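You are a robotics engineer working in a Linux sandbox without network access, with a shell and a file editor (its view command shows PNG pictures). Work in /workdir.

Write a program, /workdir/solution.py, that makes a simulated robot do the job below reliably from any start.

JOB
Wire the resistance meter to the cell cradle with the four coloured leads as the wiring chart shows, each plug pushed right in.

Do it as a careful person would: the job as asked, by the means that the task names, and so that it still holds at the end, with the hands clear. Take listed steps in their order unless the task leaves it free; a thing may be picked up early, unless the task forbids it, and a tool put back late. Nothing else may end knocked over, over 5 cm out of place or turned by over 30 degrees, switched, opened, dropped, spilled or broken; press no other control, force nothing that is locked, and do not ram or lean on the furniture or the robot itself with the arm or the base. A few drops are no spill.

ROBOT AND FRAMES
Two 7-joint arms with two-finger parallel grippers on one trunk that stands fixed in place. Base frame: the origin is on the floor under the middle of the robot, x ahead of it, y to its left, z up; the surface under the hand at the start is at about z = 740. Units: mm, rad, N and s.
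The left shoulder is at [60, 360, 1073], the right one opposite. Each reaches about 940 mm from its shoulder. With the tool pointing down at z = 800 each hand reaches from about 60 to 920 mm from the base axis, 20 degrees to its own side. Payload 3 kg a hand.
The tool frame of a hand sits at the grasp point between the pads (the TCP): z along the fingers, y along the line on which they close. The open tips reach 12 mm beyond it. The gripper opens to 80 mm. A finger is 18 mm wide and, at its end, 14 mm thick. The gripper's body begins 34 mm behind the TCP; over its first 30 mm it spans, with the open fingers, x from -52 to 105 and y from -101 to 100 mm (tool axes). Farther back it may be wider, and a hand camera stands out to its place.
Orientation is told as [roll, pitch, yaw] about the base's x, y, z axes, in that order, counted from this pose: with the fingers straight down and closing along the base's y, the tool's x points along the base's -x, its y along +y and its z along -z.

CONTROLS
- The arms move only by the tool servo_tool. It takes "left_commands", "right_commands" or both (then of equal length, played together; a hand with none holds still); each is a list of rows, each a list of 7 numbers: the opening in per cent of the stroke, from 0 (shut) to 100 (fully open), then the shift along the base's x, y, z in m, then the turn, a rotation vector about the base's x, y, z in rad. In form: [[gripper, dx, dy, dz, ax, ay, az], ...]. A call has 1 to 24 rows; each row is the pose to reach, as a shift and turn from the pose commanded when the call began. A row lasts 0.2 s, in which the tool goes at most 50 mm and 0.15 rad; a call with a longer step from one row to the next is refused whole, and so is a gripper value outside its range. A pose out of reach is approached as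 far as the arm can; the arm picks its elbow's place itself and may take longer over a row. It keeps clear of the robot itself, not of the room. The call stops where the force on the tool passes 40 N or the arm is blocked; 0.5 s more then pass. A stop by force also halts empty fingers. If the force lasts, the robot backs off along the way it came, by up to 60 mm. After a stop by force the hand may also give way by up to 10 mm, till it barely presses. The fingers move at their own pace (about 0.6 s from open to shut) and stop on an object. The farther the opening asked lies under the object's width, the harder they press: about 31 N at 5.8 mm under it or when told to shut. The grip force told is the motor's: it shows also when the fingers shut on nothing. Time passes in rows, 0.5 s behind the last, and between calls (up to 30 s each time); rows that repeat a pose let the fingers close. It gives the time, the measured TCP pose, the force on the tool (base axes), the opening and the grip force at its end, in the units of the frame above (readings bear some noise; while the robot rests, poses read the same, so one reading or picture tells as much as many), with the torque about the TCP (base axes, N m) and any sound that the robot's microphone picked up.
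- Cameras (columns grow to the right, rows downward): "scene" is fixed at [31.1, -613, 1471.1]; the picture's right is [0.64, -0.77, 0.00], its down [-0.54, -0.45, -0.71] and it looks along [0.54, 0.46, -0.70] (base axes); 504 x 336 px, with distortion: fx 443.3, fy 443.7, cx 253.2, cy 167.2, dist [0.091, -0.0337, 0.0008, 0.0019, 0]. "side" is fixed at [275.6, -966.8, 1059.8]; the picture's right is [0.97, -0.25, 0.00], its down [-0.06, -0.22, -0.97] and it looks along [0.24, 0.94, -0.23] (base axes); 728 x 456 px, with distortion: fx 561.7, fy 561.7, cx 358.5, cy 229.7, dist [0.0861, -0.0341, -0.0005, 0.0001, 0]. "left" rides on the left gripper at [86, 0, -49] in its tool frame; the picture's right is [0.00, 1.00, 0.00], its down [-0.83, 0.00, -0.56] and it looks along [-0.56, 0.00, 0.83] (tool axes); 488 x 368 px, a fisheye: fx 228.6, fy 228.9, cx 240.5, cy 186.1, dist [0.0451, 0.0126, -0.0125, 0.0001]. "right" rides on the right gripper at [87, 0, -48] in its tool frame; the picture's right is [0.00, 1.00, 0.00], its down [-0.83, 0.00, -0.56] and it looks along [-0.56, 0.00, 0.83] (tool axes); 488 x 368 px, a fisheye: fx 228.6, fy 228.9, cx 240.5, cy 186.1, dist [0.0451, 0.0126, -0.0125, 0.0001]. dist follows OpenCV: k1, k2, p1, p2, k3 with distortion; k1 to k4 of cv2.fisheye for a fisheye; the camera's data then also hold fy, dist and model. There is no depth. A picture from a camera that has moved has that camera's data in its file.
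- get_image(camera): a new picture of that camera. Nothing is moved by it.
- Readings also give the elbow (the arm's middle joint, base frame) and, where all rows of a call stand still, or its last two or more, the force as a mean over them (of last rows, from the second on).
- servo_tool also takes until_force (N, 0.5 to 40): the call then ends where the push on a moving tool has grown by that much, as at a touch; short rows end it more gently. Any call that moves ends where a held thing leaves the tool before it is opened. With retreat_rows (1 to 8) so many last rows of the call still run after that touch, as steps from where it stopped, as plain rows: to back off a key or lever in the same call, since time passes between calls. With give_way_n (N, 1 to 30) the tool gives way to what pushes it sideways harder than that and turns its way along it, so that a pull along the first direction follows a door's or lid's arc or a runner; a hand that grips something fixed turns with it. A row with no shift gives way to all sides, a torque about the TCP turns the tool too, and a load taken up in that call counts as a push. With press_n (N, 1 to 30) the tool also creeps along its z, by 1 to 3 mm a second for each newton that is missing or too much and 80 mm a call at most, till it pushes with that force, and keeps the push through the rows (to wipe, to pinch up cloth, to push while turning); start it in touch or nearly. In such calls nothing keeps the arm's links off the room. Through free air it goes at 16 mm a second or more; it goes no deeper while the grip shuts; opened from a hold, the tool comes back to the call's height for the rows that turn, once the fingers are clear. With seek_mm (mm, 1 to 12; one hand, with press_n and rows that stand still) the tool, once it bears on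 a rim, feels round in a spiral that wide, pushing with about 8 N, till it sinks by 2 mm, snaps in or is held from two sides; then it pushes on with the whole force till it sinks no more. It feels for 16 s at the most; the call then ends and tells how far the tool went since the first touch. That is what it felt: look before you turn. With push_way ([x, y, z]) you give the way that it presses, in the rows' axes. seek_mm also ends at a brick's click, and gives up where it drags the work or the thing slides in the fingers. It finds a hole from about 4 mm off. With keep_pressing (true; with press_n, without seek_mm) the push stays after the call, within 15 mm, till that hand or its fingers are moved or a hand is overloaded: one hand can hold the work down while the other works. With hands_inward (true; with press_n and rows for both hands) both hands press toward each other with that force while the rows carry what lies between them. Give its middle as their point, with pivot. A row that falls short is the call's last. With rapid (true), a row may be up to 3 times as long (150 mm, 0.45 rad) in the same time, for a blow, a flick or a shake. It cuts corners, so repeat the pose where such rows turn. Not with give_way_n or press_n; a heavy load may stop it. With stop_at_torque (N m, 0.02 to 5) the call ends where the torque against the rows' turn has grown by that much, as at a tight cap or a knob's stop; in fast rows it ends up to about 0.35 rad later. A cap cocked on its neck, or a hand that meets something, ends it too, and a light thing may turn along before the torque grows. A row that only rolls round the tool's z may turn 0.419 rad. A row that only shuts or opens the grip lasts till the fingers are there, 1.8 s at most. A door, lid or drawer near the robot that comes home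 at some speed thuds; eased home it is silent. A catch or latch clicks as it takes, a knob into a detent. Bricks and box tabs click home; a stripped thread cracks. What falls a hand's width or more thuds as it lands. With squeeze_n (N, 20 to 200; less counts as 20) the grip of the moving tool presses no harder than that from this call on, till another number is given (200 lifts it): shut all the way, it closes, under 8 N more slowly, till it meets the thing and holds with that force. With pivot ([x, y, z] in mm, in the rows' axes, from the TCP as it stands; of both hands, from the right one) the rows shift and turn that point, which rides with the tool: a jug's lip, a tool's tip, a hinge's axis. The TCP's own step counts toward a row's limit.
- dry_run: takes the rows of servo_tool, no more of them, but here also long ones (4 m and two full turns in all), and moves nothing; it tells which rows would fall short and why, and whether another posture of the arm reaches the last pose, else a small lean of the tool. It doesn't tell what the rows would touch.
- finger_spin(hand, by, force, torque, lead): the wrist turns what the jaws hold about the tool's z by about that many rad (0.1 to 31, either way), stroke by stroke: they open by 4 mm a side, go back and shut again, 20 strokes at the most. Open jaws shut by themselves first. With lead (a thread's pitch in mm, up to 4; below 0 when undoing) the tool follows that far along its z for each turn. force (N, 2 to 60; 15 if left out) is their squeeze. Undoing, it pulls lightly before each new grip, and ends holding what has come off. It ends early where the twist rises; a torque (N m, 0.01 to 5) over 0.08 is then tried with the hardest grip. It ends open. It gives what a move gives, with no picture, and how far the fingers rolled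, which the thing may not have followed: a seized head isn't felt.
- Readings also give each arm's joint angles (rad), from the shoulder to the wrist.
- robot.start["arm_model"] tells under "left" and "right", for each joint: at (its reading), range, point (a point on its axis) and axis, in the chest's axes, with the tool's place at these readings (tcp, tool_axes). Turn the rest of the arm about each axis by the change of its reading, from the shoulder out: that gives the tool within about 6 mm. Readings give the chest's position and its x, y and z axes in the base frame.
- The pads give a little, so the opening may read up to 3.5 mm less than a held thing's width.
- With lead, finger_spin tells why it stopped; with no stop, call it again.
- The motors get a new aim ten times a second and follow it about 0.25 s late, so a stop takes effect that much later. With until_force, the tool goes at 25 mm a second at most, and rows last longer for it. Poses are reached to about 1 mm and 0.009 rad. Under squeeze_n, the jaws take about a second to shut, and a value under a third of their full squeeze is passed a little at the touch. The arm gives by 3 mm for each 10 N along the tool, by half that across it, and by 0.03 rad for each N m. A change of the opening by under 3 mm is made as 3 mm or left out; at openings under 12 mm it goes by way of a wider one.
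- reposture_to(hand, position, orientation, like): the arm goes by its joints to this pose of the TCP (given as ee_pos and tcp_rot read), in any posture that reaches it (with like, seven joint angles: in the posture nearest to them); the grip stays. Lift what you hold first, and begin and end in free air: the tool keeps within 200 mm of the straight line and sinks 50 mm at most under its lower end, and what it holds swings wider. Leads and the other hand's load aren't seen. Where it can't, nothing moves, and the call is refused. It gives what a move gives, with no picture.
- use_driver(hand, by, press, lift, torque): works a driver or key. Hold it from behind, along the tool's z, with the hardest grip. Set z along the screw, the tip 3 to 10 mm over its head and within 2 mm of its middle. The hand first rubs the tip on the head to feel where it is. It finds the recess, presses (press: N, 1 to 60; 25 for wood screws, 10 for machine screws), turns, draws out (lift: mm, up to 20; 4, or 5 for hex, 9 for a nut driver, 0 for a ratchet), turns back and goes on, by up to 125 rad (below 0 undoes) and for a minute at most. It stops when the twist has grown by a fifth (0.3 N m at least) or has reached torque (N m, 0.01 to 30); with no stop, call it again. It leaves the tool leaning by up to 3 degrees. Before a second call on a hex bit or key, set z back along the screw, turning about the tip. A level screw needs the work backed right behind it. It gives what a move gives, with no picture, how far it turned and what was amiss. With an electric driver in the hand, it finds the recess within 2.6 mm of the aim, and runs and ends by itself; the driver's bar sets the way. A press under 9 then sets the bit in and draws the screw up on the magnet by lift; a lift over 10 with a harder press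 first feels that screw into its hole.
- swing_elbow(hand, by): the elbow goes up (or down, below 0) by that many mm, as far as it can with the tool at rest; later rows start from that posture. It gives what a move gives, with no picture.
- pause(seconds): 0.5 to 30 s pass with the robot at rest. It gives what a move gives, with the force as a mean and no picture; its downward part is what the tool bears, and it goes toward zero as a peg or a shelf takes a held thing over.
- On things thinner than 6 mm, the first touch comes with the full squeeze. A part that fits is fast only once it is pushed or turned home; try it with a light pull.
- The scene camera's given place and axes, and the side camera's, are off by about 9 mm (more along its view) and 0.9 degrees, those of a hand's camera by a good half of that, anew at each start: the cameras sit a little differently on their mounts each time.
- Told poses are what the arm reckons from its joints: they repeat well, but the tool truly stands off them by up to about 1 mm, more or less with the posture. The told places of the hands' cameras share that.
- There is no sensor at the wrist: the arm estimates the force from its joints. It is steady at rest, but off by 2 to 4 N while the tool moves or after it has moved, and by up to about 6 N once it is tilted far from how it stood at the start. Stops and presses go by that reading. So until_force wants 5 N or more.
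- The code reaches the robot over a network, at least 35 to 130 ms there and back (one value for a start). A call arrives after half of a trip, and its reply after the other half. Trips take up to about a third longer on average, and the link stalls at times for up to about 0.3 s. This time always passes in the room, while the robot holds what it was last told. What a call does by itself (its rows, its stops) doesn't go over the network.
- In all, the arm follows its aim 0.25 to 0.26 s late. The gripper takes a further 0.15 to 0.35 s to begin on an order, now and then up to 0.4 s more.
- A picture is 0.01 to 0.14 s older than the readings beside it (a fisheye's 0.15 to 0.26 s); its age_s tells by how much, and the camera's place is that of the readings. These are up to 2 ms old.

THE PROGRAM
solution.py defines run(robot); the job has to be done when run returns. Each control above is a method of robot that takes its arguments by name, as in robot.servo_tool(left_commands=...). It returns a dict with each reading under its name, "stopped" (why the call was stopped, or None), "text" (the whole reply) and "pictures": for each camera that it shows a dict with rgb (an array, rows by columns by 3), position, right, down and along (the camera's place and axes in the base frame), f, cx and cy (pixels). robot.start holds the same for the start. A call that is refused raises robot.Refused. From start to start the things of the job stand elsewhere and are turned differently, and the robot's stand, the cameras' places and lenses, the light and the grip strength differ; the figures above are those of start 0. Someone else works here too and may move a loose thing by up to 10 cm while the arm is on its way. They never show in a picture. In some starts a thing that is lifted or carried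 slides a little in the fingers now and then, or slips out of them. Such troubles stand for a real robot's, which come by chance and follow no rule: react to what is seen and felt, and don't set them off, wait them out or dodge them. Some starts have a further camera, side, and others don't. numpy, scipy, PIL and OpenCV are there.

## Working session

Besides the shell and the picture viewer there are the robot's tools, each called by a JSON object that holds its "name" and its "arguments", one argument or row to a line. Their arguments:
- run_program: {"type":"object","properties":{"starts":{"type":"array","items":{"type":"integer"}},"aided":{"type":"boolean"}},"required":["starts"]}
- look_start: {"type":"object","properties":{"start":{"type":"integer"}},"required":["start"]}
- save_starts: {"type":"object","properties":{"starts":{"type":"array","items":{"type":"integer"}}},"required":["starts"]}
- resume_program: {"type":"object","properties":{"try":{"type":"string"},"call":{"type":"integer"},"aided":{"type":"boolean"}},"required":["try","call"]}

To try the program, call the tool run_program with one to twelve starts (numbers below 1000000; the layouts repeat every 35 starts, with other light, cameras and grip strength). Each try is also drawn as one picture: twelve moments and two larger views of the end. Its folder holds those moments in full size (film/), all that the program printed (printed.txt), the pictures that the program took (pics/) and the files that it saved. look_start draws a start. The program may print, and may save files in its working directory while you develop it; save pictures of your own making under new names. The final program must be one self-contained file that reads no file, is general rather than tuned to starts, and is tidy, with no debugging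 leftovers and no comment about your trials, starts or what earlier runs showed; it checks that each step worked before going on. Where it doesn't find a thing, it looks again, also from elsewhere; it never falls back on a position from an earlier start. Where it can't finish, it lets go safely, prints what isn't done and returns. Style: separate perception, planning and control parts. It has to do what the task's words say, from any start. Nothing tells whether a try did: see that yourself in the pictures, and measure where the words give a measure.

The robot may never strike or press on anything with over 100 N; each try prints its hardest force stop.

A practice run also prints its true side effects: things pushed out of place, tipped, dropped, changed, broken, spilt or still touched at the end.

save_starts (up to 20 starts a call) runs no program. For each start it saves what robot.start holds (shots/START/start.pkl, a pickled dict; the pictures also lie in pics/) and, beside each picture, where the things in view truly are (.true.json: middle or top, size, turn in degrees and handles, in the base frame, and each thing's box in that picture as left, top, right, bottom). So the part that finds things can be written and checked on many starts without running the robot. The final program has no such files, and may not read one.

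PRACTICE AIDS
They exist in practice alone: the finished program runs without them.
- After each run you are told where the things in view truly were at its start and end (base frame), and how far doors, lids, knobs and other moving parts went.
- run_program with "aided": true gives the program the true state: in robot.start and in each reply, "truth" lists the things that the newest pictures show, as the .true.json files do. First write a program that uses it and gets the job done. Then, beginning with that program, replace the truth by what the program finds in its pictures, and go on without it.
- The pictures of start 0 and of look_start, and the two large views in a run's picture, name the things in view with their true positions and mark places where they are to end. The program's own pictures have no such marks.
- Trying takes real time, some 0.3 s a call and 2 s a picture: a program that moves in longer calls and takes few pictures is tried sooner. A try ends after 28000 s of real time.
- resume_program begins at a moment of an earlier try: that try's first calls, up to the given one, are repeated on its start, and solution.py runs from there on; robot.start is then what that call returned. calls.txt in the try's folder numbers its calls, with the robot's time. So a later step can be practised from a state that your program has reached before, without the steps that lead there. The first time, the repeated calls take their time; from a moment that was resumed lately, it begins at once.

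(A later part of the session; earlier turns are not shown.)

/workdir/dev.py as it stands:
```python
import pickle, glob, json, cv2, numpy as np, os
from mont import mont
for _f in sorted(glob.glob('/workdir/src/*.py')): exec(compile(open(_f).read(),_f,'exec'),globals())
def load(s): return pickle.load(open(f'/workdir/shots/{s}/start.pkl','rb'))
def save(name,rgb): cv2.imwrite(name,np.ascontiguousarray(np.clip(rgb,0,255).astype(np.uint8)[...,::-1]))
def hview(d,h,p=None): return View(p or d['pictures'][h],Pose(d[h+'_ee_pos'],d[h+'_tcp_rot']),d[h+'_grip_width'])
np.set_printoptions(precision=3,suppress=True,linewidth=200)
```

```bash
cd /workdir && cat src/g_job.py
```

```text
# ======================================================================= the job

CARRY_LIMIT = 12.0
MOST_STEPS = 36


class Job:
    """The right arm does the wiring; the left one only fetches leads that lie out of its reach."""

    def __init__(self, robot):
        self.rig = Rig(robot)
        self.right, self.left = self.rig.arms["right"], self.rig.arms["left"]
        self.work = None
        self.held = None

    # ------------------------------------------------------------------- looking round

    def find_boxes(self):
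        """Find both rows of sockets from afar; return them with the picture that shows them."""
        views = [View(picture) for name, picture in self.rig.start_pictures.items() if name not in HANDS]
        for arm in self.rig.arms.values():
            view = View(self.rig.start_pictures[arm.hand], arm.pose, arm.opening)
            arm.mount, _ = fit_mount(arm.told_mount, [(view, find_pad_edges(view))], [], {})
            views.append(view.mount(arm.mount))
        self.left.travel(PARKED["left"])
        for lookout, back, lean in ((None, 75.0, 0.3), (-300.0, 55.0, 0.15), (-150.0, 100.0, 0.4), (-450.0, 75.0, 0.3)):
            if lookout is not None:
                self.right.travel(leaning([520.0, lookout, 1030.0], 0.0, 0.15))
                views.append(self.right.look())
            cradle = find_cradle_roughly(views)
            if cradle is None:
                continue
            self.right.travel(leaning(cradle.middle + [-back, BOXES_APART / 2, 126.0], 0.0, lean))
            view = self.right.look()
            meter = Box("meter", cradle.middle + BOXES_APART * cradle.left, cradle.yaw)
            boxes = {box.name: find_socket_row(view, box, (60, 60)) for box in (cradle, meter)}
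            if all(boxes.values()):
                return boxes, view
        raise Setback("the sockets of the meter and the cradle weren't found")

    def measure_boxes(self, boxes, first_view):
        """Look at the sockets from close by, and fit their places together with the camera's mount."""
        arm, views = self.right, [first_view]
        stands = ((40.0, 880.0, 0.0), (45.0, 820.0, 0.3))
        for name, order in (("meter", stands), ("cradle", stands[::-1])):
            for back, z, lean in order:
                box = boxes[name]
                arm.follow([leaning(box.middle - back * box.inward, box.yaw, lean).at_height(z)])
                views.append(arm.look())
        pads = [(view, find_pad_edges(view)) for view in views]
        for _ in range(2):
            sockets = [(view, name, index, uv) for view in views for name, box in boxes.items()
                       for index, uv in find_socket_pixels(view, box)
                       if np.linalg.norm(view.p - box.socket(index)) < 280]
            arm.mount, boxes = fit_mount(arm.told_mount, pads, sockets, boxes)
            for view in views:
                view.mount(arm.mount)
        return boxes

    def find_wiring(self):
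        for x, y, z, lean in ((-55, 128, 1060, 0.6), (-30, 128, 1000, 0.8), (-80, 60, 1040, 0.7), (-80, 190, 1080, 0.55)):
            self.right.travel(leaning(self.work.place(x, y, z), 0.0, lean))
            wiring = read_chart(self.right.look(), self.work.boxes)
            if wiring:
                return wiring
        raise Setback("the wiring chart couldn't be read")

    def survey(self, aside=0.0):
        """Map the bench from three stands over it."""
        arm, work = self.right, self.work
        arm.set_opening(STROKE)
        views = []
        for y in sorted((-80.0, 125.0, 330.0), reverse=bool(arm.pose.p[1] > work.place(0, 125)[1])):
            arm.travel(leaning(work.place(-125.0 - abs(aside), y + aside, 962.0), 0.0, -0.15))
            views.append(BenchView(arm.look(), work.boxes))
        work.bench = map_bench(views, work.seated_plugs())

    def inspect(self, name):
        """Look at the plugs in a box; strike off those that aren't there, and return those that stand out."""
        box, work = self.work.boxes[name], self.work
        self.right.set_opening(STROKE)
        self.right.travel(leaning(box.middle - 40.0 * box.inward, box.yaw, 0.0).at_height(880.0))
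        seen = BenchView(self.right.look(), work.boxes)
        out = {colour: standing_out(seen.view, seen.tints, work.seated_plug(colour, name))
               for colour in COLOURS if (colour, name) in work.filled}
        note("inspect", name, {c: o if o is None else round(o, 1) for c, o in out.items()})
        work.filled -= {(colour, name) for colour in out if out[colour] is None}
        return {(colour, name): gap for colour, gap in out.items() if gap is not None and gap > 1.8}

    def look_closely(self, arm, grasp):
        """The grasp set right by a picture from just above it."""
        seen, hold = BenchView(arm.look(), self.work.boxes), grasp.hold
        bench = map_bench([seen], self.work.seated_plugs())
        holds = [Hold.on(plug) for plug in seen.find_plugs(hold.colour)] if hold.plug else bench.cord_holds(hold.colour)
        found = min(holds, key=lambda other: np.linalg.norm(other.point - hold.point), default=None)
        if found and not hold.plug:
            found.heading = hold.heading + wrap(2 * (found.heading - hold.heading)) / 2
        if not found or np.linalg.norm(found.point - hold.point) > 20 or abs(wrap(found.heading - hold.heading)) > 0.5:
            raise Setback(f"the {hold.colour} lead isn't where it was seen")
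        if hold.plug:
            found = Hold.on(refine_plug(Outline(seen.view, seen.tints, found.plug), found.plug))
        yaw = grasp.pose.rpy[2] + wrap(found.heading - hold.heading)
        pose = grip_pose(found.point, yaw, -grasp.pose.rpy[1])
        note("pick", hold.colour, found.point, found.heading, "c", crowding(self.work, bench, found, yaw, grasp.opening), "moved")
        if (self.work.clearance(pose, grasp.opening) < 0.5
                or crowding(self.work, bench, found, yaw, grasp.opening) > grasp.cost + 7.0):
            raise Setback(f"there is no room for the hand at the {hold.colour} lead")
        return replace(grasp, hold=found, pose=pose)

    # ------------------------------------------------------------------- handling a lead

    def pick(self, grasp):
        arm = self.rig.arms[grasp.hand]
        arm.set_opening(50.0)
        arm.travel(grasp.pose.at_height(TRAVEL_Z))
        grasp = self.look_closely(arm, grasp)
        arm.set_opening(grasp.opening)
        arm.follow([grasp.pose.shifted(50 * UP), grasp.pose.shifted(16 * UP)], step=25.0)
        arm.settle(grasp.pose.shifted(16 * UP))
        arm.creep(grasp.pose.p - arm.pose.p, 10.0)
        if arm.pose.p[2] - grasp.pose.p[2] > 1.5: note(" down True", arm.pose.p - grasp.pose.p)
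        if arm.pose.p[2] - grasp.pose.p[2] > 4.5:
            raise Setback("something is under the fingers")
        arm.open_to(0.0)
        note(" width", arm.opening)
        if not arm.holds(grasp.hold):
            raise Setback(f"the {grasp.hold.colour} lead wasn't caught")
        self.held = replace(grasp, pose=arm.pose)
        self.carry([arm.pose.at_height(TRAVEL_Z)])

    def carry(self, waypoints):
        """Move with the lead in hand, and stop as soon as a cord pulls."""
        arm = self.rig.arms[self.held.hand]
        arm.follow(waypoints, step=30.0, limit=CARRY_LIMIT)
        if not arm.holds(self.held.hold):
            raise Setback(f"the {self.held.hold.colour} lead has slipped out")

    def pull_tail(self, top):
        """Raise the lead till its other plug trails under the hand."""
        yaw = wrist_yaw("right", top, heading_of(top - SHOULDERS["right"]))
        poses = [leaning(top, yaw, lean) for lean in (0.2, 0.5, 0.8, 1.1)]
        self.carry([next((pose for pose in poses if reach_left("right", pose) > 10), poses[-1])])
        note(" top")

    def lay_down(self, spot):
        """Lay the held part of the lead at a spot; a plug that hangs from its cord is trailed out behind it."""
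        arm, hold = self.rig.arms[self.held.hand], self.held.hold
        pose = self.held.pose.shifted((spot - hold.point) * [1, 1, 0])
        above = pose if hold.plug else pose.shifted(30.0 * level(hold.heading))
        self.carry([above.at_height(min(arm.pose.p[2], TRAVEL_Z)), pose.shifted(15 * UP)])
        arm.creep(-14.0 * UP, 7.0)
        self.let_go(arm)

    def let_go(self, arm):
        arm.open_to(20.0)
        self.held = None
        arm.shift(28.0 * UP)
        arm.follow([arm.pose.at_height(max(arm.pose.p[2], TRAVEL_Z))])

    # ------------------------------------------------------------------- plugging in

    def plugging_pose(self, name, back):
        """The pose that holds the plug level, its tip so far before its socket."""
        box, held = self.work.boxes[name], self.held
        tip = held.pose.to_tool(held.hold.plug.along(PIN_TIP)) * [1, 0, 1]
        pose = leaning(np.zeros(3), box.yaw, -held.pose.rpy[1])
        return pose.shifted(self.work.socket(held.hold.colour, name) - back * box.inward - pose.to_base(tip))

    def plug_in(self, name):
        arm, box, colour = self.right, self.work.boxes[name], self.held.hold.colour
        self.carry([self.plugging_pose(name, 50.0).at_height(TRAVEL_Z)])
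        snaps, at_face = self.rig.snaps, self.plugging_pose(name, 0.0)
        try:
            self.carry([self.plugging_pose(name, 20.0).shifted(25 * UP), self.plugging_pose(name, 6.0)])
            arm.settle(self.plugging_pose(name, 4.0))
            sank = arm.seek(box.inward, 13.0, 7.0)
            depth = float((arm.pose.p - at_face.p) @ box.inward)
            note(" seek", arm.pose.p - at_face.p)
            if self.rig.snaps == snaps and not (sank and depth > 6.0):
                raise Setback(f"the {colour} pin didn't find its socket")
        except Setback:
            arm.shift(-30.0 * box.inward, 10.0)
            arm.shift((TRAVEL_Z - arm.pose.p[2]) * UP)
            raise
        self.work.filled.add((colour, name))
        arm.open_to(20.0)
        self.held = None
        if self.rig.snaps > snaps:
            self.press_home(colour, name, 0.0)
        elif not self.press_home(colour, name, max(PIN_TIP - BODY_FRONT - depth, 4.0)):
            self.inspect(name)

    def press_home(self, colour, name, out):
        """Shut the fingers round the boot of a plug that stands out so far, push, and work it up and down.

        Tell whether it was heard to snap in.
        """
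        arm, box, snaps = self.right, self.work.boxes[name], self.rig.snaps
        pose = leaning(np.zeros(3), box.yaw, plugging_lean(self.work, colour, name))
        shoulder = self.work.seated_plug(colour, name).along(BODY_REAR - out - 2.5)
        pose = pose.shifted(shoulder - pose.to_base([-FINGER_HALF_WIDTH, 0, 6.0]))
        arm.set_opening(20.0)
        if arm.pose.p[2] > pose.p[2] + 20.0:
            arm.travel(pose.at_height(TRAVEL_Z))
            arm.follow([pose], limit=CARRY_LIMIT)
        else:
            arm.follow([pose], step=10.0)
        arm.settle(pose)
        arm.open_to(0.0)
        note(" boot", arm.opening)
        if arm.opening < 1.0:
            self.work.filled.discard((colour, name))
            raise Setback(f"the {colour} plug isn't in its socket")
        sweep = (0, 0, 1, 2, 3, 4, 5, 4, 3, 2, 1, 0, -1, -2, -1, 0) if out else (0, 0, 0, 1, 2, 1, 0, 0)
        for force in (28.0, 30.0) if out else (20.0,):
            arm.press(box.inward, force, np.outer(sweep, UP))
            note(" pressed", arm.pose.p - pose.p)
            if self.rig.snaps > snaps:
                break
        arm.open_to(20.0)
        arm.shift(28.0 * UP - 8.0 * box.inward)
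        arm.follow([arm.pose.at_height(TRAVEL_Z)])
        return self.rig.snaps > snaps

    # ------------------------------------------------------------------- the course of the job

    def take_step(self, step):
        by_left = step.grasp.hand == "left"
        if by_left:
            self.right.travel(PARKED["right"])
        self.pick(step.grasp)
        if step.tail_pull is not None:
            self.pull_tail(step.tail_pull)
        if step.box:
            self.plug_in(step.box)
        else:
            self.lay_down(step.spot)
        if by_left:
            self.left.travel(PARKED["left"])

    def recover(self, snagged):
        """Lay down what is held, where it was taken if a cord pulled, and bring both hands clear."""
        held = self.held
        if held:
            spots = [held.hold.point]
            if held.hold.plug and not snagged:
                spots.insert(0, free_spot(self.work, held.hold.plug) + held.hold.point - held.hold.plug.middle)
            for spot in spots:
                if self.held and self.rig.arms[held.hand].holds(held.hold):
                    with suppress(Setback):
                        self.lay_down(spot)
        for arm in self.rig.arms.values():
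            with suppress(Setback):
                if self.held and self.held.hand == arm.hand and arm.holds(self.held.hold):
                    arm.creep((self.held.pose.p[2] + 10.0 - arm.pose.p[2]) * UP, 7.0)
                if arm.grip == 0 or arm.pose.p[2] < TRAVEL_Z - 5:
                    self.let_go(arm)
        self.held = None
        if np.linalg.norm(self.left.pose.p - PARKED["left"].p) > 20:
            with suppress(Setback):
                self.left.travel(PARKED["left"])

    def wire_next(self):
        """Plan and take one step; where none shows, look from elsewhere. Tell whether there was one."""
        for aside in (0.0, -35.0, 35.0):
            self.survey(aside)
            step = plan_step(self.work)
            if step:
                break
        else:
            return False
        g = step.grasp
        note("STEP", len(SPY.log), g.hold.colour, g.hand, "plug" if g.hold.plug else "cord", round(float(g.cost), 1), g.pose.rpy[1:], step.box, "" if step.spot is None else step.spot[:2].round(), "" if step.tail_pull is None else step.tail_pull[:2].round())
        try:
            self.take_step(step)
        except Setback:
            self.work.failures.append(step.grasp)
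            raise
        return True

    def wire(self):
        """Work till every plug is seen at home or nothing more can be done; return the plugs that stand out."""
        work, standing, presses = self.work, {}, 0
        for _ in range(MOST_STEPS):
            try:
                if len(work.filled) < 2 * len(COLOURS):
                    if not self.wire_next():
                        break
                    continue
                standing = {**self.inspect("cradle"), **self.inspect("meter")}
                if len(work.filled) == 2 * len(COLOURS) and (not standing or presses >= 2):
                    break
                presses += bool(standing)
                for (colour, name), out in standing.items():
                    self.press_home(colour, name, out)
            except Setback as setback:
                print(f"Setback: {setback}")
                self.recover(snagged=isinstance(setback, Stopped))
        return standing

    def run(self):
        try:
            self.work = Work(self.measure_boxes(*self.find_boxes()))
            note("boxes", *[np.r_[b.middle, b.yaw] for b in self.work.boxes.values()])
            SPY.log.append(("work", {}, {"boxes": {n: (b.middle, b.yaw) for n, b in self.work.boxes.items()}, "mount": {h: a.mount for h, a in self.rig.arms.items()}}))
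            self.work.wiring = self.find_wiring()
        except Setback as setback:
            print(f"Not done: no lead is plugged in, as {setback}.")
            return
        standing = self.wire()
        with suppress(Setback):
            self.right.travel(leaning(self.work.place(-200.0, -150.0, 1020.0), 0.0, 0.0))
        for colour, name in itertools.product(COLOURS, self.work.boxes):
            if (colour, name) not in self.work.filled:
                print(f"Not done: the {colour} lead isn't plugged into the {name}.")
            elif (colour, name) in standing:
                print(f"Not done: the {colour} plug in the {name} doesn't look pushed right in.")


def run(robot):
    Job(robot).run()
```

```bash
cd /workdir && cat replan.py brief.py logs.py truth.py crop.py t22.py; cat src/b_calib.py | head -60; ls runs; ls runs/013*
```

```text
"""replan.py run:call ... -> plan from the last survey before the call"""
from logs import *
import sys,time
W={'red':{'meter':0,'cradle':1},'yellow':{'meter':1,'cradle':3},'blue':{'meter':2,'cradle':0},'black':{'meter':3,'cradle':2}}
def state(run,c):
    V=[(i,v,r,ctx) for i,n,v,r,ctx in entries(run) if v is not None and v.tool is not None]
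    S=[(v,r) for i,v,r,_ in V if i<c and abs(v.tool.p[2]-962)<3][-3:]
    w=Work(V[0][3]['boxes'],W)
    for col in COLOURS:
        for n in w.boxes:
            p=w.seated_plug(col,n)
            if any(t['name']==col+' plug' and np.linalg.norm(t['centre']-p.middle)<8 for v,r in S for t in r.get('truth',[])): w.filled.add((col,n))
    w.bench=map_bench([BenchView(v,w.boxes) for v,_ in S],w.seated_plugs())
    return w,[v for v,_ in S]
def draw(w,S,step):
    P=w.bench.plane
    best=np.argmin([np.where(v.shows(P),np.linalg.norm(P-v.p,axis=-1),1e9) for v in S],0)
    im=np.choose(best[...,None],[v.look_up(P) for v in S]).astype(np.uint8).copy()
    px=lambda p:tuple(int(a) for a in (p[:2]-P[0,0,:2])[::-1])
    if step:
        g=step.grasp
        for h in w.bench.cord_holds(g.hold.colour): cv2.circle(im,px(h.point),1,(255,255,255),-1)
        for sg in (-1,1):
            q=[g.hold.point+a*level(g.pose.rpy[2])+sg*b*level(g.pose.rpy[2]+np.pi/2) for a,b in ((-9,g.opening/2),(9,g.opening/2),(9,g.opening/2+14),(-9,g.opening/2+14))]
            cv2.polylines(im,[np.array([px(p) for p in q])],True,(0,255,0),1)
        if step.spot is not None: cv2.arrowedLine(im,px(g.hold.point),px(step.spot),(255,0,255),1)
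        if step.tail_pull is not None: cv2.circle(im,px(step.tail_pull),6,(0,255,255),1)
    return im[::-1,::-1]
def say(step):
    if not step: return None
    g=step.grasp; return f"{g.hold.colour} {g.hand} {'plug' if g.hold.plug else 'cord'} c{g.cost:.1f} {g.pose.rpy[1:].round(2)} {step.box} {step.spot} {step.tail_pull}"
if __name__=='__main__':
    ims=[]
    for arg in sys.argv[1:]:
        run,c=arg.split(':'); w,S=state(run,int(c)); t=time.time(); step=plan_step(w)
        print(arg,len(w.filled),say(step),f'{time.time()-t:.1f}s'); ims.append(draw(w,S,step))
    save('v/a.png',mont(ims,2,0.85))
import sys,re
for run in sys.argv[1:]:
    print('==',run); out=''
    for l in open(f'runs/{run}/notes.txt'):
        l=re.sub(r'\s+',' ',l.rstrip()).replace('[ ','[').replace(' ]',']')
        l=re.sub(r'(\d+\.\d)\d',r'\1',l) if not l.startswith('STEP') else l
        if l.startswith('STEP'): out+='\n'+l.replace(' 746.5','')
        elif l.startswith('pick'): out+=' | '+re.sub(r'pick \w+ ','',l).replace(' 746.5','').split(' moved')[0]
        elif l.startswith(' down'):
            if 'True' in l: out+=' DOWNSTOP'+l.split(']')[0].split()[-1]
        elif l.startswith(' width'): out+=' w'+l.split()[1]
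        elif l.startswith(' seek:'):
            if 'it ' in l or 'felt' in l: out+=l
        elif l.startswith(' held'): out+=' held'+l.split(']')[1]
        elif l.startswith(' seek'): out+=l.split(']')[0]+']'
        elif l.startswith(' heard'): out+=' <'+l.split(None,1)[1]+'>'
        elif l.startswith(' pressed'): out+=' p'+l.split('[')[1].split()[0]
        elif l.startswith(' top'): out+=' top'
        elif l.startswith(' boot'): out+=' b'+l.split()[1]
        else: out+='\n   '+l[:230]
    print(out.strip('\n'))
from dev import *
def entries(run):
    """yield (i, kind, view or None, reply, context)"""
    log=pickle.load(open(f'runs/{run}/log.pkl','rb')); rd={}; ctx={}
    for n,kw,r in log:
        if n=='work': ctx['boxes']={k:Box(k,*b) for k,b in r['boxes'].items()}; ctx['mount']=r['mount']
    for i,(n,kw,r) in enumerate(log):
        if n=='work': continue
        if n=='held': ctx['held']=(i,r); continue
        rd.update({k:v for k,v in r.items() if k!='pictures'})
        v=None
        if n=='get_image':
            h=kw['camera']
            v=hview(rd,h,r['pictures'][h]).mount(ctx['mount'][h]) if h in HANDS else View(r['pictures'][h])
        yield i,n,v,r,ctx
from dev import *
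def truth(s):
    things={}
    allp=[]
    for f in sorted(glob.glob(f'shots/{s}/pics/*.true.json')):
        for t in json.load(open(f))['things']:
            if t['name'].endswith('plug'):
                if not any(p['name']==t['name'] and np.hypot(*(np.array(p['centre'])-t['centre'])[:2])<5 for p in allp): allp.append(t)
            else: things[t['name']]=t
    return things,allp
def layout(s,th=None):
    th=th or truth(s)[0]
    if 'red tape gun' in th:
        c=th['red tape gun']['centre']; return round((c[0]+76-635)/50)*50+635, round((c[1]-542+278)/50)*50-278
    return 0,0
if __name__=='__main__':
    for s in range(35):
        th,pl=truth(s)
        if s==0: print({k:(v['centre'],v.get('size')) for k,v in th.items()})
        face,cy=layout(s,th)
        out=[]
        for col in COLOURS:
            P=sorted([p['centre'] for p in pl if p['name'].startswith(col)],key=lambda p:p[1])
            out.append((np.mean([p[0] for p in P]),col[:3]+' '+' '.join(f"({p[0]-face:4.0f},{p[1]-cy:4.0f}{'!' if np.hypot(p[0]-60,p[1]+360)>790 else ' '})" for p in P)))
        print(f'{s:2d}',face,cy,' | '.join(o for _,o in sorted(out,reverse=True)))
from logs import *
import sys
ims=[]
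for arg in sys.argv[1:]:
    run,c=arg.split(':'); c=int(c)
    v=next(v for i,n,v,r,ctx in entries(run) if v is not None and v.tool is not None and i>c)
    ims.append(cv2.resize(v.rgb[40:240,140:340].astype(np.uint8),None,fx=1.6,fy=1.6,interpolation=cv2.INTER_CUBIC))
save('v/a.png',mont(ims,4,1.0,[a[9:] for a in sys.argv[1:]]))
from logs import *
import sys
ims=[]
for arg in sys.argv[1:]:
    run,c=arg.split(':'); c=int(c)
    v,ctx=next((v,ctx) for i,n,v,r,ctx in entries(run) if v is not None and v.tool is not None and i>c)
    seen=BenchView(v,ctx['boxes']); b=map_bench([seen],[])
    i,j=b.cells(v.tool.p); sl=(slice(max(i-70,0),i+70),slice(max(j-70,0),j+70))
    rgb=v.look_up(b.plane)[sl].astype(np.uint8)
    t=(np.clip(seen.flat['black'][sl],0,1)*255).astype(np.uint8)
    m=np.stack([t,t,t],-1); m[b.leads['black'][sl]]=(0,255,0)
    ims.append(cv2.resize(np.vstack([rgb,np.stack([t]*3,-1),m]),None,fx=1.5,fy=1.5,interpolation=cv2.INTER_NEAREST))
save('v/a.png',mont(ims,6))

# ======================================================================= perception

def log_grey(view):
    return np.log(view.rgb.mean(-1) + 12.0)


def edge_offsets(image, uv, normals, reach):
    """Along each normal, where the image rises most steeply, and by how much per pixel."""
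    steps = np.arange(-reach, reach + 0.01, 0.25)
    line = uv[:, None] + steps[:, None] * normals[:, None]
    slope = sample(image, line + 0.8 * normals[:, None]) - sample(image, line - 0.8 * normals[:, None])
    top = slope.max(1)
    near_top = np.abs(steps - steps[slope.argmax(1)][:, None]) < 1.6
    weight = np.clip(slope - 0.6 * top[:, None], 0, None) * near_top + 1e-9
    return (weight * steps).sum(1) / weight.sum(1), top / 1.6


# ----------------------------------------------------------------------- the camera's mount

def pad_outline(opening, side):
    """Points on four edges of a finger's black pad, the edges' directions and the pad's middle."""
    outer, inner = side * (opening / 2 + PAD_THICK), side * (opening / 2 + 2.0)
    corners = np.array([[PAD_NEAR, inner, PAD_TIP], [PAD_NEAR, outer, PAD_TIP], [PAD_NEAR, outer, PAD_ROOT],
                        [PAD_FAR, outer, PAD_ROOT], [PAD_FAR, inner, PAD_ROOT]])
    shares = np.linspace(0.2, 0.8, 7)[:, None]
    points = np.vstack([a + shares * (b - a) for a, b in zip(corners, corners[1:])])
    return points, np.repeat(unit(np.diff(corners, axis=0)), len(shares), 0), corners.mean(0)


def find_pad_edges(view):
    """The pads' edges in a picture of the empty hand: tool points, their pixels, the edges' normals."""
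    grey = cv2.GaussianBlur(view.rgb.mean(-1), (0, 0), 0.7)
    dark = np.log(grey + 12.0)
    shifts = np.stack(np.meshgrid(np.arange(-24.0, 25), np.arange(-24.0, 25)), -1).reshape(-1, 1, 2)
    found = []
    for side in (-1, 1):
        points, along, middle = pad_outline(view.opening, side)
        uv = view.project(view.tool.to_base(points))
        normals = unit(view.project(view.tool.to_base(points + along)) - uv)[:, ::-1] * [1, -1]
        normals *= np.sign(((uv - view.project(view.tool.to_base(middle))) * normals).sum(1))[:, None]
        inside, outside = sample(dark, uv + shifts - 2 * normals), sample(dark, uv + shifts + 2 * normals)
        score = np.clip(outside - inside, -0.3, 0.6).mean(1) - 0.3 * inside.std(1)
        uv = uv + shifts[score.argmax()]
        offsets, slope = edge_offsets(grey, uv, normals, 3.0)
        good = (slope > 5.0) & (score.max() > 0.15)
        found.append((points[good], (uv + offsets[:, None] * normals)[good], normals[good]))
    return tuple(np.vstack(part) for part in zip(*found))


def fit_mount(told, pad_views, socket_views, boxes):
    """Fit a hand camera's mount, and with it the boxes, to the pads and sockets that it saw.

    pad_views holds (view, pad edges); socket_views holds (view, box name, socket index, pixel).
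    """
    names = sorted({name for _, name, _, _ in socket_views})

    def unpack(x):
        return {name: Box(name, x[6 + 4 * i:9 + 4 * i], x[9 + 4 * i]) for i, name in enumerate(names)}

003_start0
004_start0
005_start0
006_start0
007_start0
008_start0
008_start16
008_start18
008_start2
008_start25
008_start9
009_start10
009_start20
009_start23
009_start25
009_start27
009_start29
009_start31
009_start33
009_start5
009_start9
010_start10
011_start0
011_start10
012_start18
012_start2
012_start31
012_start33
012_start4
012_start8
013_start18
013_start2
013_start23
013_start27
013_start31
013_start8
runs/013_start18:
calls.txt
film
film.png
log.pkl
notes.txt
pics
printed.txt
solution.py

runs/013_start2:
calls.txt
film
film.png
log.pkl
notes.txt
pics
printed.txt
solution.py

runs/013_start23:
calls.txt
film
film.png
log.pkl
notes.txt
pics
printed.txt
solution.py

runs/013_start27:
calls.txt
film
film.png
log.pkl
notes.txt
pics
printed.txt
solution.py

runs/013_start31:
calls.txt
film
film.png
log.pkl
notes.txt
pics
printed.txt
solution.py

runs/013_start8:
calls.txt
film
film.png
log.pkl
notes.txt
pics
printed.txt
solution.py
```

```bash
cd /workdir && python truth.py 2>/dev/null | head -60; nproc; free -g
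```

```text
{'red lead': ([516.0, -161.0, 743.0], None), 'yellow lead': ([492.0, -240.0, 743.0], None), 'blue lead': ([567.0, -211.0, 743.0], None), 'black lead': ([429.0, -167.0, 743.0], None), 'red tape gun': ([559.0, 214.0, 769.0], [307.0, 125.0, 58.0])}
 0 635 -328 blu ( -57,-116 ) ( -75, 352 ) | red (-122, -68 ) (-119, 401 ) | yel (-134,-145 ) (-150, 322 ) | bla (-200, -72 ) (-208, 395 )
 1 785 -328 blu ( -57,-119 ) ( -45, 349 ) | red (-147, -87 ) (-129, 381 ) | bla (-187, -73 ) (-185, 395 ) | yel (-237,-149 ) (-217, 318 )
 2 785 -278 blu ( -24, -64 ) ( -13, 404!) | red (-143,-114 ) (-115, 353 ) | bla (-180,-114 ) (-180, 354 ) | yel (-215,-136 ) (-211, 332 )
 3 735 -278 blu ( -33,-144 ) ( -26, 324 ) | red (-150, -91 ) (-140, 377 ) | bla (-203, -66 ) (-209, 402 ) | yel (-245,-131 ) (-260, 337 )
 4 735 -278 blu ( -72,-129 ) ( -46, 332 ) | red ( -16,-156 ) (-114, 296 ) | bla (-142,-138 ) (-151, 330 ) | yel (-236,-132 ) (-213, 335 )
 5 735 -328 red (-133,-114 ) ( -57, 342 ) | blu ( -86, -62 ) (-107, 393 ) | bla (-195, -86 ) (-167, 381 ) | yel (-232, -82 ) (-228, 386 )
 6 635 -278 red ( -41, -65 ) (  -6, 401 ) | blu ( -74,-140 ) (-109, 326 ) | bla (-156, -68 ) (-215, 396 ) | yel (-248, -59 ) (-265, 409 )
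 7 735 -278 red ( -40,-160 ) ( -48, 308 ) | blu ( -87,-114 ) ( -86, 354 ) | bla (-244,-164 ) (-162, 297 ) | yel (-265, -87 ) (-264, 381 )
 8 785 -278 blu ( -51, -76 ) ( -79, 390!) | red (-115, -68 ) ( -28, 391!) | bla (-201, -60 ) (-221, 407 ) | yel (-242, -60 ) (-253, 408 )
 9 0 0 blu ( 691,-518 ) ( 690, -50 ) | red ( 663,-448 ) ( 640,  19 ) | bla ( 613,-532 ) ( 598, -64 ) | yel ( 571,-447 ) ( 560,  21 )
10 0 0 blu ( 618,-436 ) ( 675,  28 ) | red ( 607,-358 ) ( 600, 110 ) | bla ( 530,-427 ) ( 521,  40 ) | yel ( 493,-386 ) ( 487,  82 )
11 635 -278 blu (-105, -63 ) ( -57, 402 ) | red ( -46,-163 ) (-118, 299 ) | bla (-194, -58 ) (-153, 408 ) | yel (-246,-117 ) (-228, 350 )
12 635 -278 blu ( -46,-125 ) ( -39, 343 ) | red (-132, -94 ) (-139, 374 ) | bla (-199,-112 ) (-197, 356 ) | yel (-265, -68 ) (-258, 400 )
13 685 -278 blu ( -87, -56 ) ( -30, 399 ) | red ( -43,-143 ) (-113, 313 ) | bla (-118,-159 ) (-152, 307 ) | yel (-245,-108 ) (-264, 360 )
14 735 -378 blu ( -37,-116 ) ( -58, 352 ) | red (-143,-161 ) (-109, 305 ) | bla (-186, -64 ) (-140, 392 ) | yel (-230,-122 ) (-246, 346 )
15 0 0 red ( 619,-406 ) ( 691,  46 ) | blu ( 667,-352 ) ( 621, 102 ) | bla ( 536,-436 ) ( 545,  32 ) | yel ( 479,-350 ) ( 489, 118 )
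16 0 0 red ( 762,-452 ) ( 754,  16 ) | blu ( 677,-520 ) ( 689, -53 ) | bla ( 608,-482 ) ( 603, -14 ) | yel ( 545,-506 ) ( 548, -38 )
17 685 -328 blu ( -93,-159 ) ( -34, 305 ) | red (-126,-129 ) (-134, 339 ) | bla (-205,-153 ) (-193, 315 ) | yel (-241,-101 ) (-243, 367 )
18 685 -278 blu ( -96, -50 ) ( -45, 404 ) | red ( -29, -67 ) (-119, 388 ) | bla (-165, -56 ) (-163, 412 ) | yel (-218,-111 ) (-223, 357 )
19 685 -328 blu ( -16,-161 ) ( -36, 306 ) | bla (-104, -77 ) ( -86, 390 ) | red (-151,-157 ) (-144, 311 ) | yel (-229,-130 ) (-225, 338 )
20 785 -328 blu ( -67, -89 ) ( -39, 379!) | red (-114,-138 ) (-128, 330 ) | bla (-216,-165 ) (-190, 302 ) | yel (-209, -74 ) (-224, 392 )
21 0 0 blu ( 603,-377 ) ( 629,  89 ) | red ( 644,-367 ) ( 574,  77 ) | bla ( 526,-416 ) ( 498,  52 ) | yel ( 459,-400 ) ( 451,  68 )
22 635 -278 blu ( -86,-104 ) ( -82, 364 ) | red (-116,-134 ) (-132, 334 ) | bla (-180,-101 ) (-183, 367 ) | yel (-245, -73 ) (-223, 395 )
23 0 0 blu ( 714,-403 ) ( 767,  59!) | red ( 741,-483 ) ( 692, -25 ) | bla ( 675,-434 ) ( 677,  34 ) | yel ( 532,-479 ) ( 525, -11 )
24 735 -278 blu ( -42,-133 ) ( -78, 334 ) | red (-116,-163 ) (-109, 305 ) | bla (-190,-155 ) (-184, 313 ) | yel (-257, -98 ) (-227, 369 )
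25 735 -278 blu ( -85,-106 ) ( -32, 358 ) | red (-124,-122 ) (-132, 346 ) | bla (-157,-116 ) (-180, 351 ) | yel (-243,-115 ) (-236, 353 )
26 685 -278 red ( -45,-106 ) ( -39, 361 ) | blu ( -97, -79 ) (-130, 387 ) | bla (-153,-120 ) (-164, 348 ) | yel (-252,-161 ) (-244, 307 )
27 785 -278 blu ( -56, -76 ) ( -40, 392!) | red (-125,-157 ) (-129, 311 ) | bla (-192,-127 ) (-185, 339 ) | yel (-257, -68 ) (-124, 383 )
28 785 -278 blu (-100, -82 ) ( -60, 385!) | red (-145,-101 ) (-131, 366 ) | bla (-234,-155 ) (-167, 308 ) | yel (-259, -76 ) (-236, 391 )
29 685 -278 blu ( -33, -83 ) ( -73, 384 ) | red (-125, -75 ) (-123, 393 ) | bla (-202,-166 ) (-164, 301 ) | yel (-216, -74 ) (-236, 393 )
30 785 -378 blu ( -82,-105 ) ( -65, 363 ) | red (-130,-129 ) (-123, 338 ) | bla (-176,-115 ) (-187, 353 ) | yel (-210,-113 ) (-239, 354 )
31 785 -278 red (-130,-115 ) ( -25, 334!) | blu ( -66, -81 ) ( -93, 378 ) | yel (-232,-149 ) (-198, 297 ) | bla (-177, -63 ) (-254, 394 )
32 735 -328 blu ( -93,-147 ) ( -56, 319 ) | red (-125,-114 ) (-115, 354 ) | bla (-186,-166 ) (-185, 302 ) | yel (-215, -56 ) (-230, 412 )
33 685 -278 blu ( -26, -67 ) (  -3, 400 ) | red ( -18,-165 ) (-117, 292 ) | bla (-234,-142 ) (-158, 320 ) | yel (-238, -65 ) (-216, 402 )
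34 735 -328 blu ( -63,-116 ) ( -86, 338 ) | red (-119,-137 ) ( -42, 325 ) | bla (-188, -85 ) (-199, 383 ) | yel (-257, -36 ) (-263, 432 )
2
               total        used        free      shared  buff/cache   available
Mem:               3           0           3           0           0           3
Swap:              0           0           0
```

```bash
cd /workdir && python brief.py 013_start31 013_start8 013_start23 013_start2 013_start18 013_start27
```

```text
== 013_start31
   boxes [784.0 -277.3 774.5 0.] [784.0 -21.7 773.4 0.]
STEP 23 blue right plug 1.2 [-0.2 1.87] meter [599. -437.] | [692.6 94.1] 1.5 c 0.0 w11.9 top seek [9.4 -0.1 0.7] b4.7 <snap> p5.4
STEP 48 blue right plug 2.5 [-0.2 0.42] cradle | [663.9 -322.5] 0.4 c 10.5
   Setback: there is no room for the hand at the blue lead
STEP 56 blue right plug 5.6 [-0.2 0.22] cradle | [663.9 -321.6] 0.4 c 10.5 DOWNSTOP3.6 w11.5 seek [10.5 -0.1 0.3] b5.4 <snap> p5.6
STEP 83 black right plug 0.0 [-0.2 -1.68] cradle | [608.5 -333.8] -1.6 c 0.0 w11.9 seek [11.5 -0.3 -0.2] b5.8 <snap> p6.9
STEP 107 black right plug 0.0 [-0.2 1.78] meter | [542.6 70.5] 1.7 c 0.0 w11.9 seek [11.1 -0. 0.9] b5.4 <snap> p5.8
STEP 131 yellow right plug 0.0 [-0.2 -1.99] cradle | [557.1 -417.4] -1.9 c 0.0 w11.9 <snap> seek [15.3 -0.8 -0.0] b6.1 p1.5
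STEP 155 yellow right plug 0.0 [-0.2 1.68] meter | [592.5 18.0] 1.6 c 0.0 w11.9 seek [11.7 -0. 0.9] b5.4 <snap> p6.2
STEP 178 red right cord 12.2 [0.45 -1.5] None [703. -183.] | [741.9 -127.5 742.7] 4.9 c 0.0
   Setback: there is no room for the hand at the red lead
STEP 186 red right cord 16.6 [0.45 -1.5] None [703. -185.] | [742.2 -127.8 742.7] 4.9 c 0.0
   Setback: there is no room for the hand at the red lead
STEP 194 red right cord 34.6 [0.45 3.41] None [658. -299.] | [696.1 -229.4 742.7] -2.2 c 25.5 w2.9
   Setback: the right arm stopped in row 3 (right hand): the force on the tool changed by as much as was asked; the commanded pose now lies on the row's line, as far along as the tool got
STEP 213 red right cord 12.3 [-0. 1.56] None [733. -231.] | [741.5 -146.7 742.7] 4.9 c 0.0
   Setback: there is no room for the hand at the red lead
STEP 221 red right cord 15.9 [-0. -1.57] None [639. -148.] | [738.2 -145.7 742.7] 1.7 c 0.0 w2.9
STEP 238 red right cord 9.1 [-0.2 3.33] None [674. -257.] | [685.8 -177.1 742.7] -3.0 c 0.0 w2.9
STEP 259 red right cord 8.5 [0.45 1.44] None [560. -106.] | [657.5 -166.9 742.7] 1.4 c 0.0 w3.2
   Setback: the right arm stopped in row 2 (right hand): the force on the tool changed by as much as was asked; the commanded pose now lies on the row's line, as far along as the tool got
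STEP 277 red right cord 8.1 [0.45 2.45] None [668. -338.] | [685.8 -304.3 742.7] 2.4 c 15.0 DOWNSTOP4.3 w2.5
STEP 295 red right plug 0.0 [-0.2 2.51] cradle | [644.2 -315.3] 2.4 c 0.0 w11.9 seek [12.2 -0.8 0.] b5.8 <snap> p6.9
   Not done: the red lead isn't plugged into the meter.
== 013_start8
   boxes [783.4 -278.4 773.5 0.] [784.1 -22.1 773.1 -0.]
STEP 21 blue left plug 9.3 [0.45 1.37] None [653. 82.] | [707.1 106.4] 1.6 c 0.0 w11.8
STEP 41 blue right plug 0.0 [-0.2 1.36] meter [626. -438.] | [651.8 82.2] 1.3 c 0.0 w11.5 top seek [10.7 0.0 0.9] b5.1 <snap> p4.4
STEP 66 blue right cord 8.0 [-0.2 -0.87] None [609. -361.] | [635.7 -343.7 742.7] 5.3 c 0.0 w2.5
STEP 86 blue right plug 0.0 [-0.2 -0.94] cradle | [632.2 -385.9] -0.9 c 0.0 w11.8 seek [8.6 0.2 1.3] b5.2 <snap> p7.0
STEP 109 red right plug 0.0 [-0.2 -1.68] cradle [618. 78.] | [670.9 -339.7] -1.7 c 0.0 w11.5 top seek [10.4 0.2 0.4] b5.1 <snap> p5.9
STEP 133 red right plug 0.0 [-0.3 0.63] meter | [682.1 41.9] 0.6 c 0.0 w11.5 seek [10.6 0.3 1.1] b5.0 <snap> p4.4
STEP 156 black right plug 0.0 [-0.2 -1.57] cradle | [583.7 -332.1] -1.5 c 0.0 w11.5 <snap> seek [15.6 0.6 0.1] b5.2 p0.1
STEP 181 black right plug 0.0 [-0.2 1.78] meter | [568.7 64.6] 1.8 c 0.0 w11.7 seek [10.1 -0.0 1.3] b4.6 <snap> p5.1
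STEP 204 yellow right plug 0.0 [-0.2 -1.57] cradle | [542.2 -331.9] -1.5 c 0.0 w11.5 seek [11.7 0.4 0.3] b5.1 <snap> p4.3
STEP 227 yellow right plug 0.0 [-0.2 1.88] meter | [544.4 17.3] 1.9 c 0.0 w11.7 seek [9.8 0.1 1.1] b5.1 <snap> p5.4
   inspect cradle {'red': -0.5, 'yellow': -0.5, 'blue': -0.3, 'black': -0.7}
   inspect meter {'red': 0.0, 'yellow': 0.2, 'blue': -0.2, 'black': 0.4}
== 013_start23
   boxes [784.3 -327.6 774.4 0.] [783.6 -71.8 774.4 0.]
STEP 21 blue right plug 8.3 [-0.3 1.07] None [630. -368.] | [714.9 -397.5] -1.6 c 0.0 w12.0
STEP 41 blue right plug 0.6 [-0.2 -1.89] cradle [577. 8.] | [627.4 -370.9] -2.1 c 0.0 w12.0 top seek [11.1 0.0 -0.2] b5.5 <snap> p5.2
STEP 66 blue right plug 2.5 [-0.2 0.21] meter | [648.7 -58.2] 0.1 c 5.0 w12.0 seek [13.1 0.5 -0.1] b5.5 <snap> p6.8
STEP 92 black right plug 0.1 [-0.2 -1.57] cradle | [675.4 -428.0] -1.5 c 0.0 w11.8 seek [11.9 -0.1 -0.7] b5.8 <snap> p6.8
STEP 116 black right plug 6.3 [0.45 1.68] None [635. -3.] | [676.6 4.0] 1.6 c inf
   Setback: there is no room for the hand at the black lead
STEP 124 black right plug 2.7 [-0.2 1.57] meter | [676.2 3.6] 1.6 c 0.0 w11.8 <snap> seek [15.7 0.4 0.4] b5.5 p0.4
STEP 149 red right plug 0.6 [-0.2 -1.56] cradle | [703.0 -467.6] -1.4 c 25.5
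   Setback: there is no room for the hand at the red lead
STEP 157 red right plug 5.1 [-0.2 -1.56] cradle [614. 22.] | [703.5 -467.6] -1.4 c 0.0 w11.8 top seek [11.3 0.1 -0.1] b5.5 <snap> p5.9
STEP 183 yellow right plug 0.0 [-0.2 -1.57] cradle | [532.1 -473.5] -1.5 c 0.0 w11.8 seek [14.5 -0.0 0.4]
   Setback: the yellow pin didn't find its socket
STEP 206 yellow right plug 0.0 [-0.2 1.88] meter [534. -423.] | [526.7 -37.4] 1.9 c 0.0 w11.8 top seek [12.7 0.1 -0.0] b5.5 <snap> p7.2
STEP 233 yellow right plug 0.0 [-0.2 -1.88] cradle | [548.8 -418.3] -1.8 c 0.0 w11.8 seek [14.6 -0.1 -0.3]
   Setback: the yellow pin didn't find its socket
STEP 256 yellow right plug 0.0 [-0.2 -1.78] cradle | [574.7 -367.0] -1.7 c 0.0 w12.0 seek [11.8 0.0 -0.0] b5.8 <snap> p5.4
STEP 279 red right cord 10.9 [-0.2 1.02] None [542. -149.] | [608.8 -171.1 742.7] 1.0 c 0.0 w2.8
STEP 299 red right cord 8.5 [-0.2 0.14] None [549. -92.] | [600.1 -127.9 742.7] 0.0 c 0.0 w2.5
STEP 316 red right plug 0.0 [-0.2 0.42] meter | [600.1 -71.4] 0.3 c 0.0 w12.0 seek [13.1 -0.2 0.2] b5.5 <snap> p5.7
   inspect cradle {'red': -0.8, 'yellow': -0.3, 'blue': -0.9, 'black': -0.8}
   inspect meter {'red': -1.0, 'yellow': -1.3, 'blue': -1.2, 'black': -1.8}
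== 013_start2
   boxes [785.1 -278.8 772.6 0.] [783.6 -21.1 772.5 0.0]
STEP 21 blue left cord 10.6 [0.45 1.53] None [634. -31.] | [770.8 93.4 742.7] 1.5 c 0.0 w5.5
STEP 40 blue right plug 0.0 [-0.2 1.47] meter [535. -231.] | [632.4 -1.5] 1.4 c 0.0 w11.7 top seek [11.7 -0.5 1.4] b4.7 <snap> p4.8
STEP 65 blue right cord 8.1 [-0.2 -0.65] None [503. -187.] | [550. -244.3 742.7] 5.7 c 0.0 w2.0
STEP 85 blue right plug 0.0 [-0.2 -0.63] cradle | [531.4 -212.7] -0.6 c 0.0 w11.7 seek [9.1 0.7 0.9] b5.1 <snap> p5.5
STEP 109 red right plug 0.0 [-0.2 -1.68] cradle | [641.9 -386.0] -1.6 c 0.0 w11.7 seek [11.0 0.9 1.3] b5.1 <snap> p3.8
STEP 132 red right plug 0.0 [-0.3 1.47] meter | [671.2 53.9] 1.5 c 0.0 w11.7 seek [11.9 -0.3 1.8] b4.7 <snap> p4.1
STEP 157 black right plug 0.0 [-0.2 -1.57] cradle | [605.0 -385.0] -1.5 c 0.0 w11.7 seek [11.1 0.2 1.4] b5.1 <snap> p3.1
STEP 180 black right cord 8.0 [-0.2 1.58] None [647. 17.] | [606.1 19.0 742.7] 1.5 c 0.0 w2.7
STEP 198 black right plug 0.2 [-0.2 1.47] meter | [647.1 54.0] 1.4 c 0.0 w11.7 seek [8.5 -0.5 0.1] b5.1 <snap> p6.7
STEP 224 yellow right plug 0.0 [-0.2 -1.57] cradle | [569.4 -406.8] -1.5 c 0.0 w11.7 <snap> seek [13.4 0.9 1.2] b5.5 p-0.1
STEP 251 yellow right plug 0.0 [-0.2 1.78] meter | [574.4 24.7] 1.7 c 0.0 w11.7 seek [12.1 -0.6 2.1] b5.1 <snap> p4.4
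   inspect cradle {'red': 0.4, 'yellow': -0.2, 'blue': 0.4, 'black': -0.5}
   inspect meter {'red': -1.3, 'yellow': -1.0, 'blue': -1.1, 'black': -0.5}
== 013_start18
   boxes [683.3 -277.2 774.5 0.0] [683.1 -21.5 774.0 0.]
STEP 21 blue right plug 0.0 [-0.2 1.68] meter | [640.9 121.1] 1.6 c 0.0 w11.5 <snap> seek [18.3 0.4 -0.4] b5.1 p0.2
STEP 47 blue right plug 2.7 [-0.3 -1.02] cradle | [589.8 -327.6] -1.5 c 0.0 w11.8 <snap> seek [11.0 0.1 -0.5] b5.4 p0.1
STEP 71 red right plug 0.0 [-0.2 1.78] meter [518. -437.] | [566.3 104.7] 1.7 c 0.0 w11.5 top <snap> seek [15.6 0.4 -0.4] b5.8 p0.8
STEP 96 red right cord 11.1 [-0.2 -1.35] None [430. -165.] | [511.8 -299.1 742.7] 4.9 c 10.5 DOWNSTOP4.2 w0.0
   Setback: the red lead wasn't caught
STEP 110 red right cord 11.5 [-0.2 -1.59] None [428. -142.] | [509.5 -287.1 742.7] 4.8 c 10.5 DOWNSTOP2.2 w2.6
STEP 127 red right plug 0.6 [-0.2 -1.37] cradle | [432.0 -209.0] -1.5 c 0.0 w11.8 seek [10.5 0.7 0.9] b5.8 <snap> p6.5
STEP 152 black right plug 0.0 [-0.2 -1.47] cradle | [523.1 -324.0] -1.4 c 0.0 w11.5 seek [10.9 -0.0 -0.0] b5.1 <snap> p4.7
STEP 175 black right plug 0.0 [-0.2 1.57] meter | [519.7 79.5] 1.5 c 0.0 w11.8 seek [11.8 0.4 0.1] b5.1 <snap> p2.7
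STEP 204 yellow right plug 0.0 [-0.2 -1.57] cradle | [466.6 -381.6] -1.5 c 0.0 w11.5 seek [11.9 0.2 -0.1] b5.4 <snap> p4.6
STEP 230 yellow right plug 0.0 [-0.2 1.78] meter | [466.0 24.8] 1.8 c 0.0 w11.5 seek [11.0 0.0 -0.0] b5.1 <snap> p4.5
   inspect cradle {'red': -0.7, 'yellow': -0.4, 'blue': -0.7, 'black': -0.5}
   inspect meter {'red': -0.7, 'yellow': -0.8, 'blue': -0.5, 'black': -0.3}
== 013_start27
   boxes [784.2 -279.0 774.4 -0.0] [784.9 -23.3 774.8 -0.0]
STEP 21 blue right plug 8.7 [-0.3 0.92] None [625. -314.] | [729.3 -348.5] -1.6 c 0.0 w12.0
STEP 40 blue right plug 1.2 [-0.2 -1.8] cradle [534. 141.] | [622.2 -315.9] -2.1 c 0.0 w12.0 top <snap> seek [14.7 -0.6 1.7] b5.9 p0.4
STEP 69 blue right plug 3.7 [-0.2 0.12] meter | [632.9 62.1] 0.5 c inf
   Setback: there is no room for the hand at the blue lead
STEP 77 blue right plug 6.7 [-0.2 -0.03] meter | [633.6 61.3] 0.6 c 10.5 w12.2 seek [5.0 -0.3 -2.4]
   Setback: the blue pin didn't find its socket
STEP 101 blue right plug 0.0 [-0.2 0.31] meter | [538.4 3.8] 0.3 c 0.0 w12.0 <snap> seek [16.5 -0.4 -0.2] b5.8 p-0.0
STEP 124 red right plug 0.0 [-0.2 -1.57] cradle | [659.5 -429.4] -1.5 c 0.0 w11.8 seek [11.8 -0.5 0.8] b5.3 <snap> p5.1
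STEP 149 red right plug 2.5 [-0.3 1.57] meter | [656.8 12.6] 1.5 c 2.5 DOWNSTOP3.2 w11.5 seek [10.3 -1.1 -4.4] b6.1 <snap> p6.8
STEP 172 black right plug 0.0 [-0.2 -1.57] cradle | [592.4 -398.9] -1.6 c 0.0 w11.8 seek [10.4 -0.9 0.8] b5.0 <snap> p3.6
STEP 198 black right plug 0.0 [-0.2 1.57] meter | [597.8 40.0] 1.6 c 0.0 w12.0 seek [11.1 -0.4 -2.8] b5.8 <snap> p6.3
STEP 224 yellow right plug 0.0 [-0.2 -1.78] cradle | [530.0 -340.1] -1.8 c 0.0 w11.8 seek [12.4 -0.6 0.3] b5.8 <snap> p5.3
STEP 247 yellow right plug 0.1 [-0.2 1.36] meter | [648.3 47.0] 1.4 c 0.0 w11.8 seek [12.1 -1.1 -0.9] b5.9 <snap> p4.9
   inspect cradle {'red': -0.3, 'yellow': -0.7, 'blue': -0.6, 'black': 0.1}
   inspect meter {'red': 0.1, 'yellow': 0.1, 'blue': 0.3, 'black': 0.0}
```

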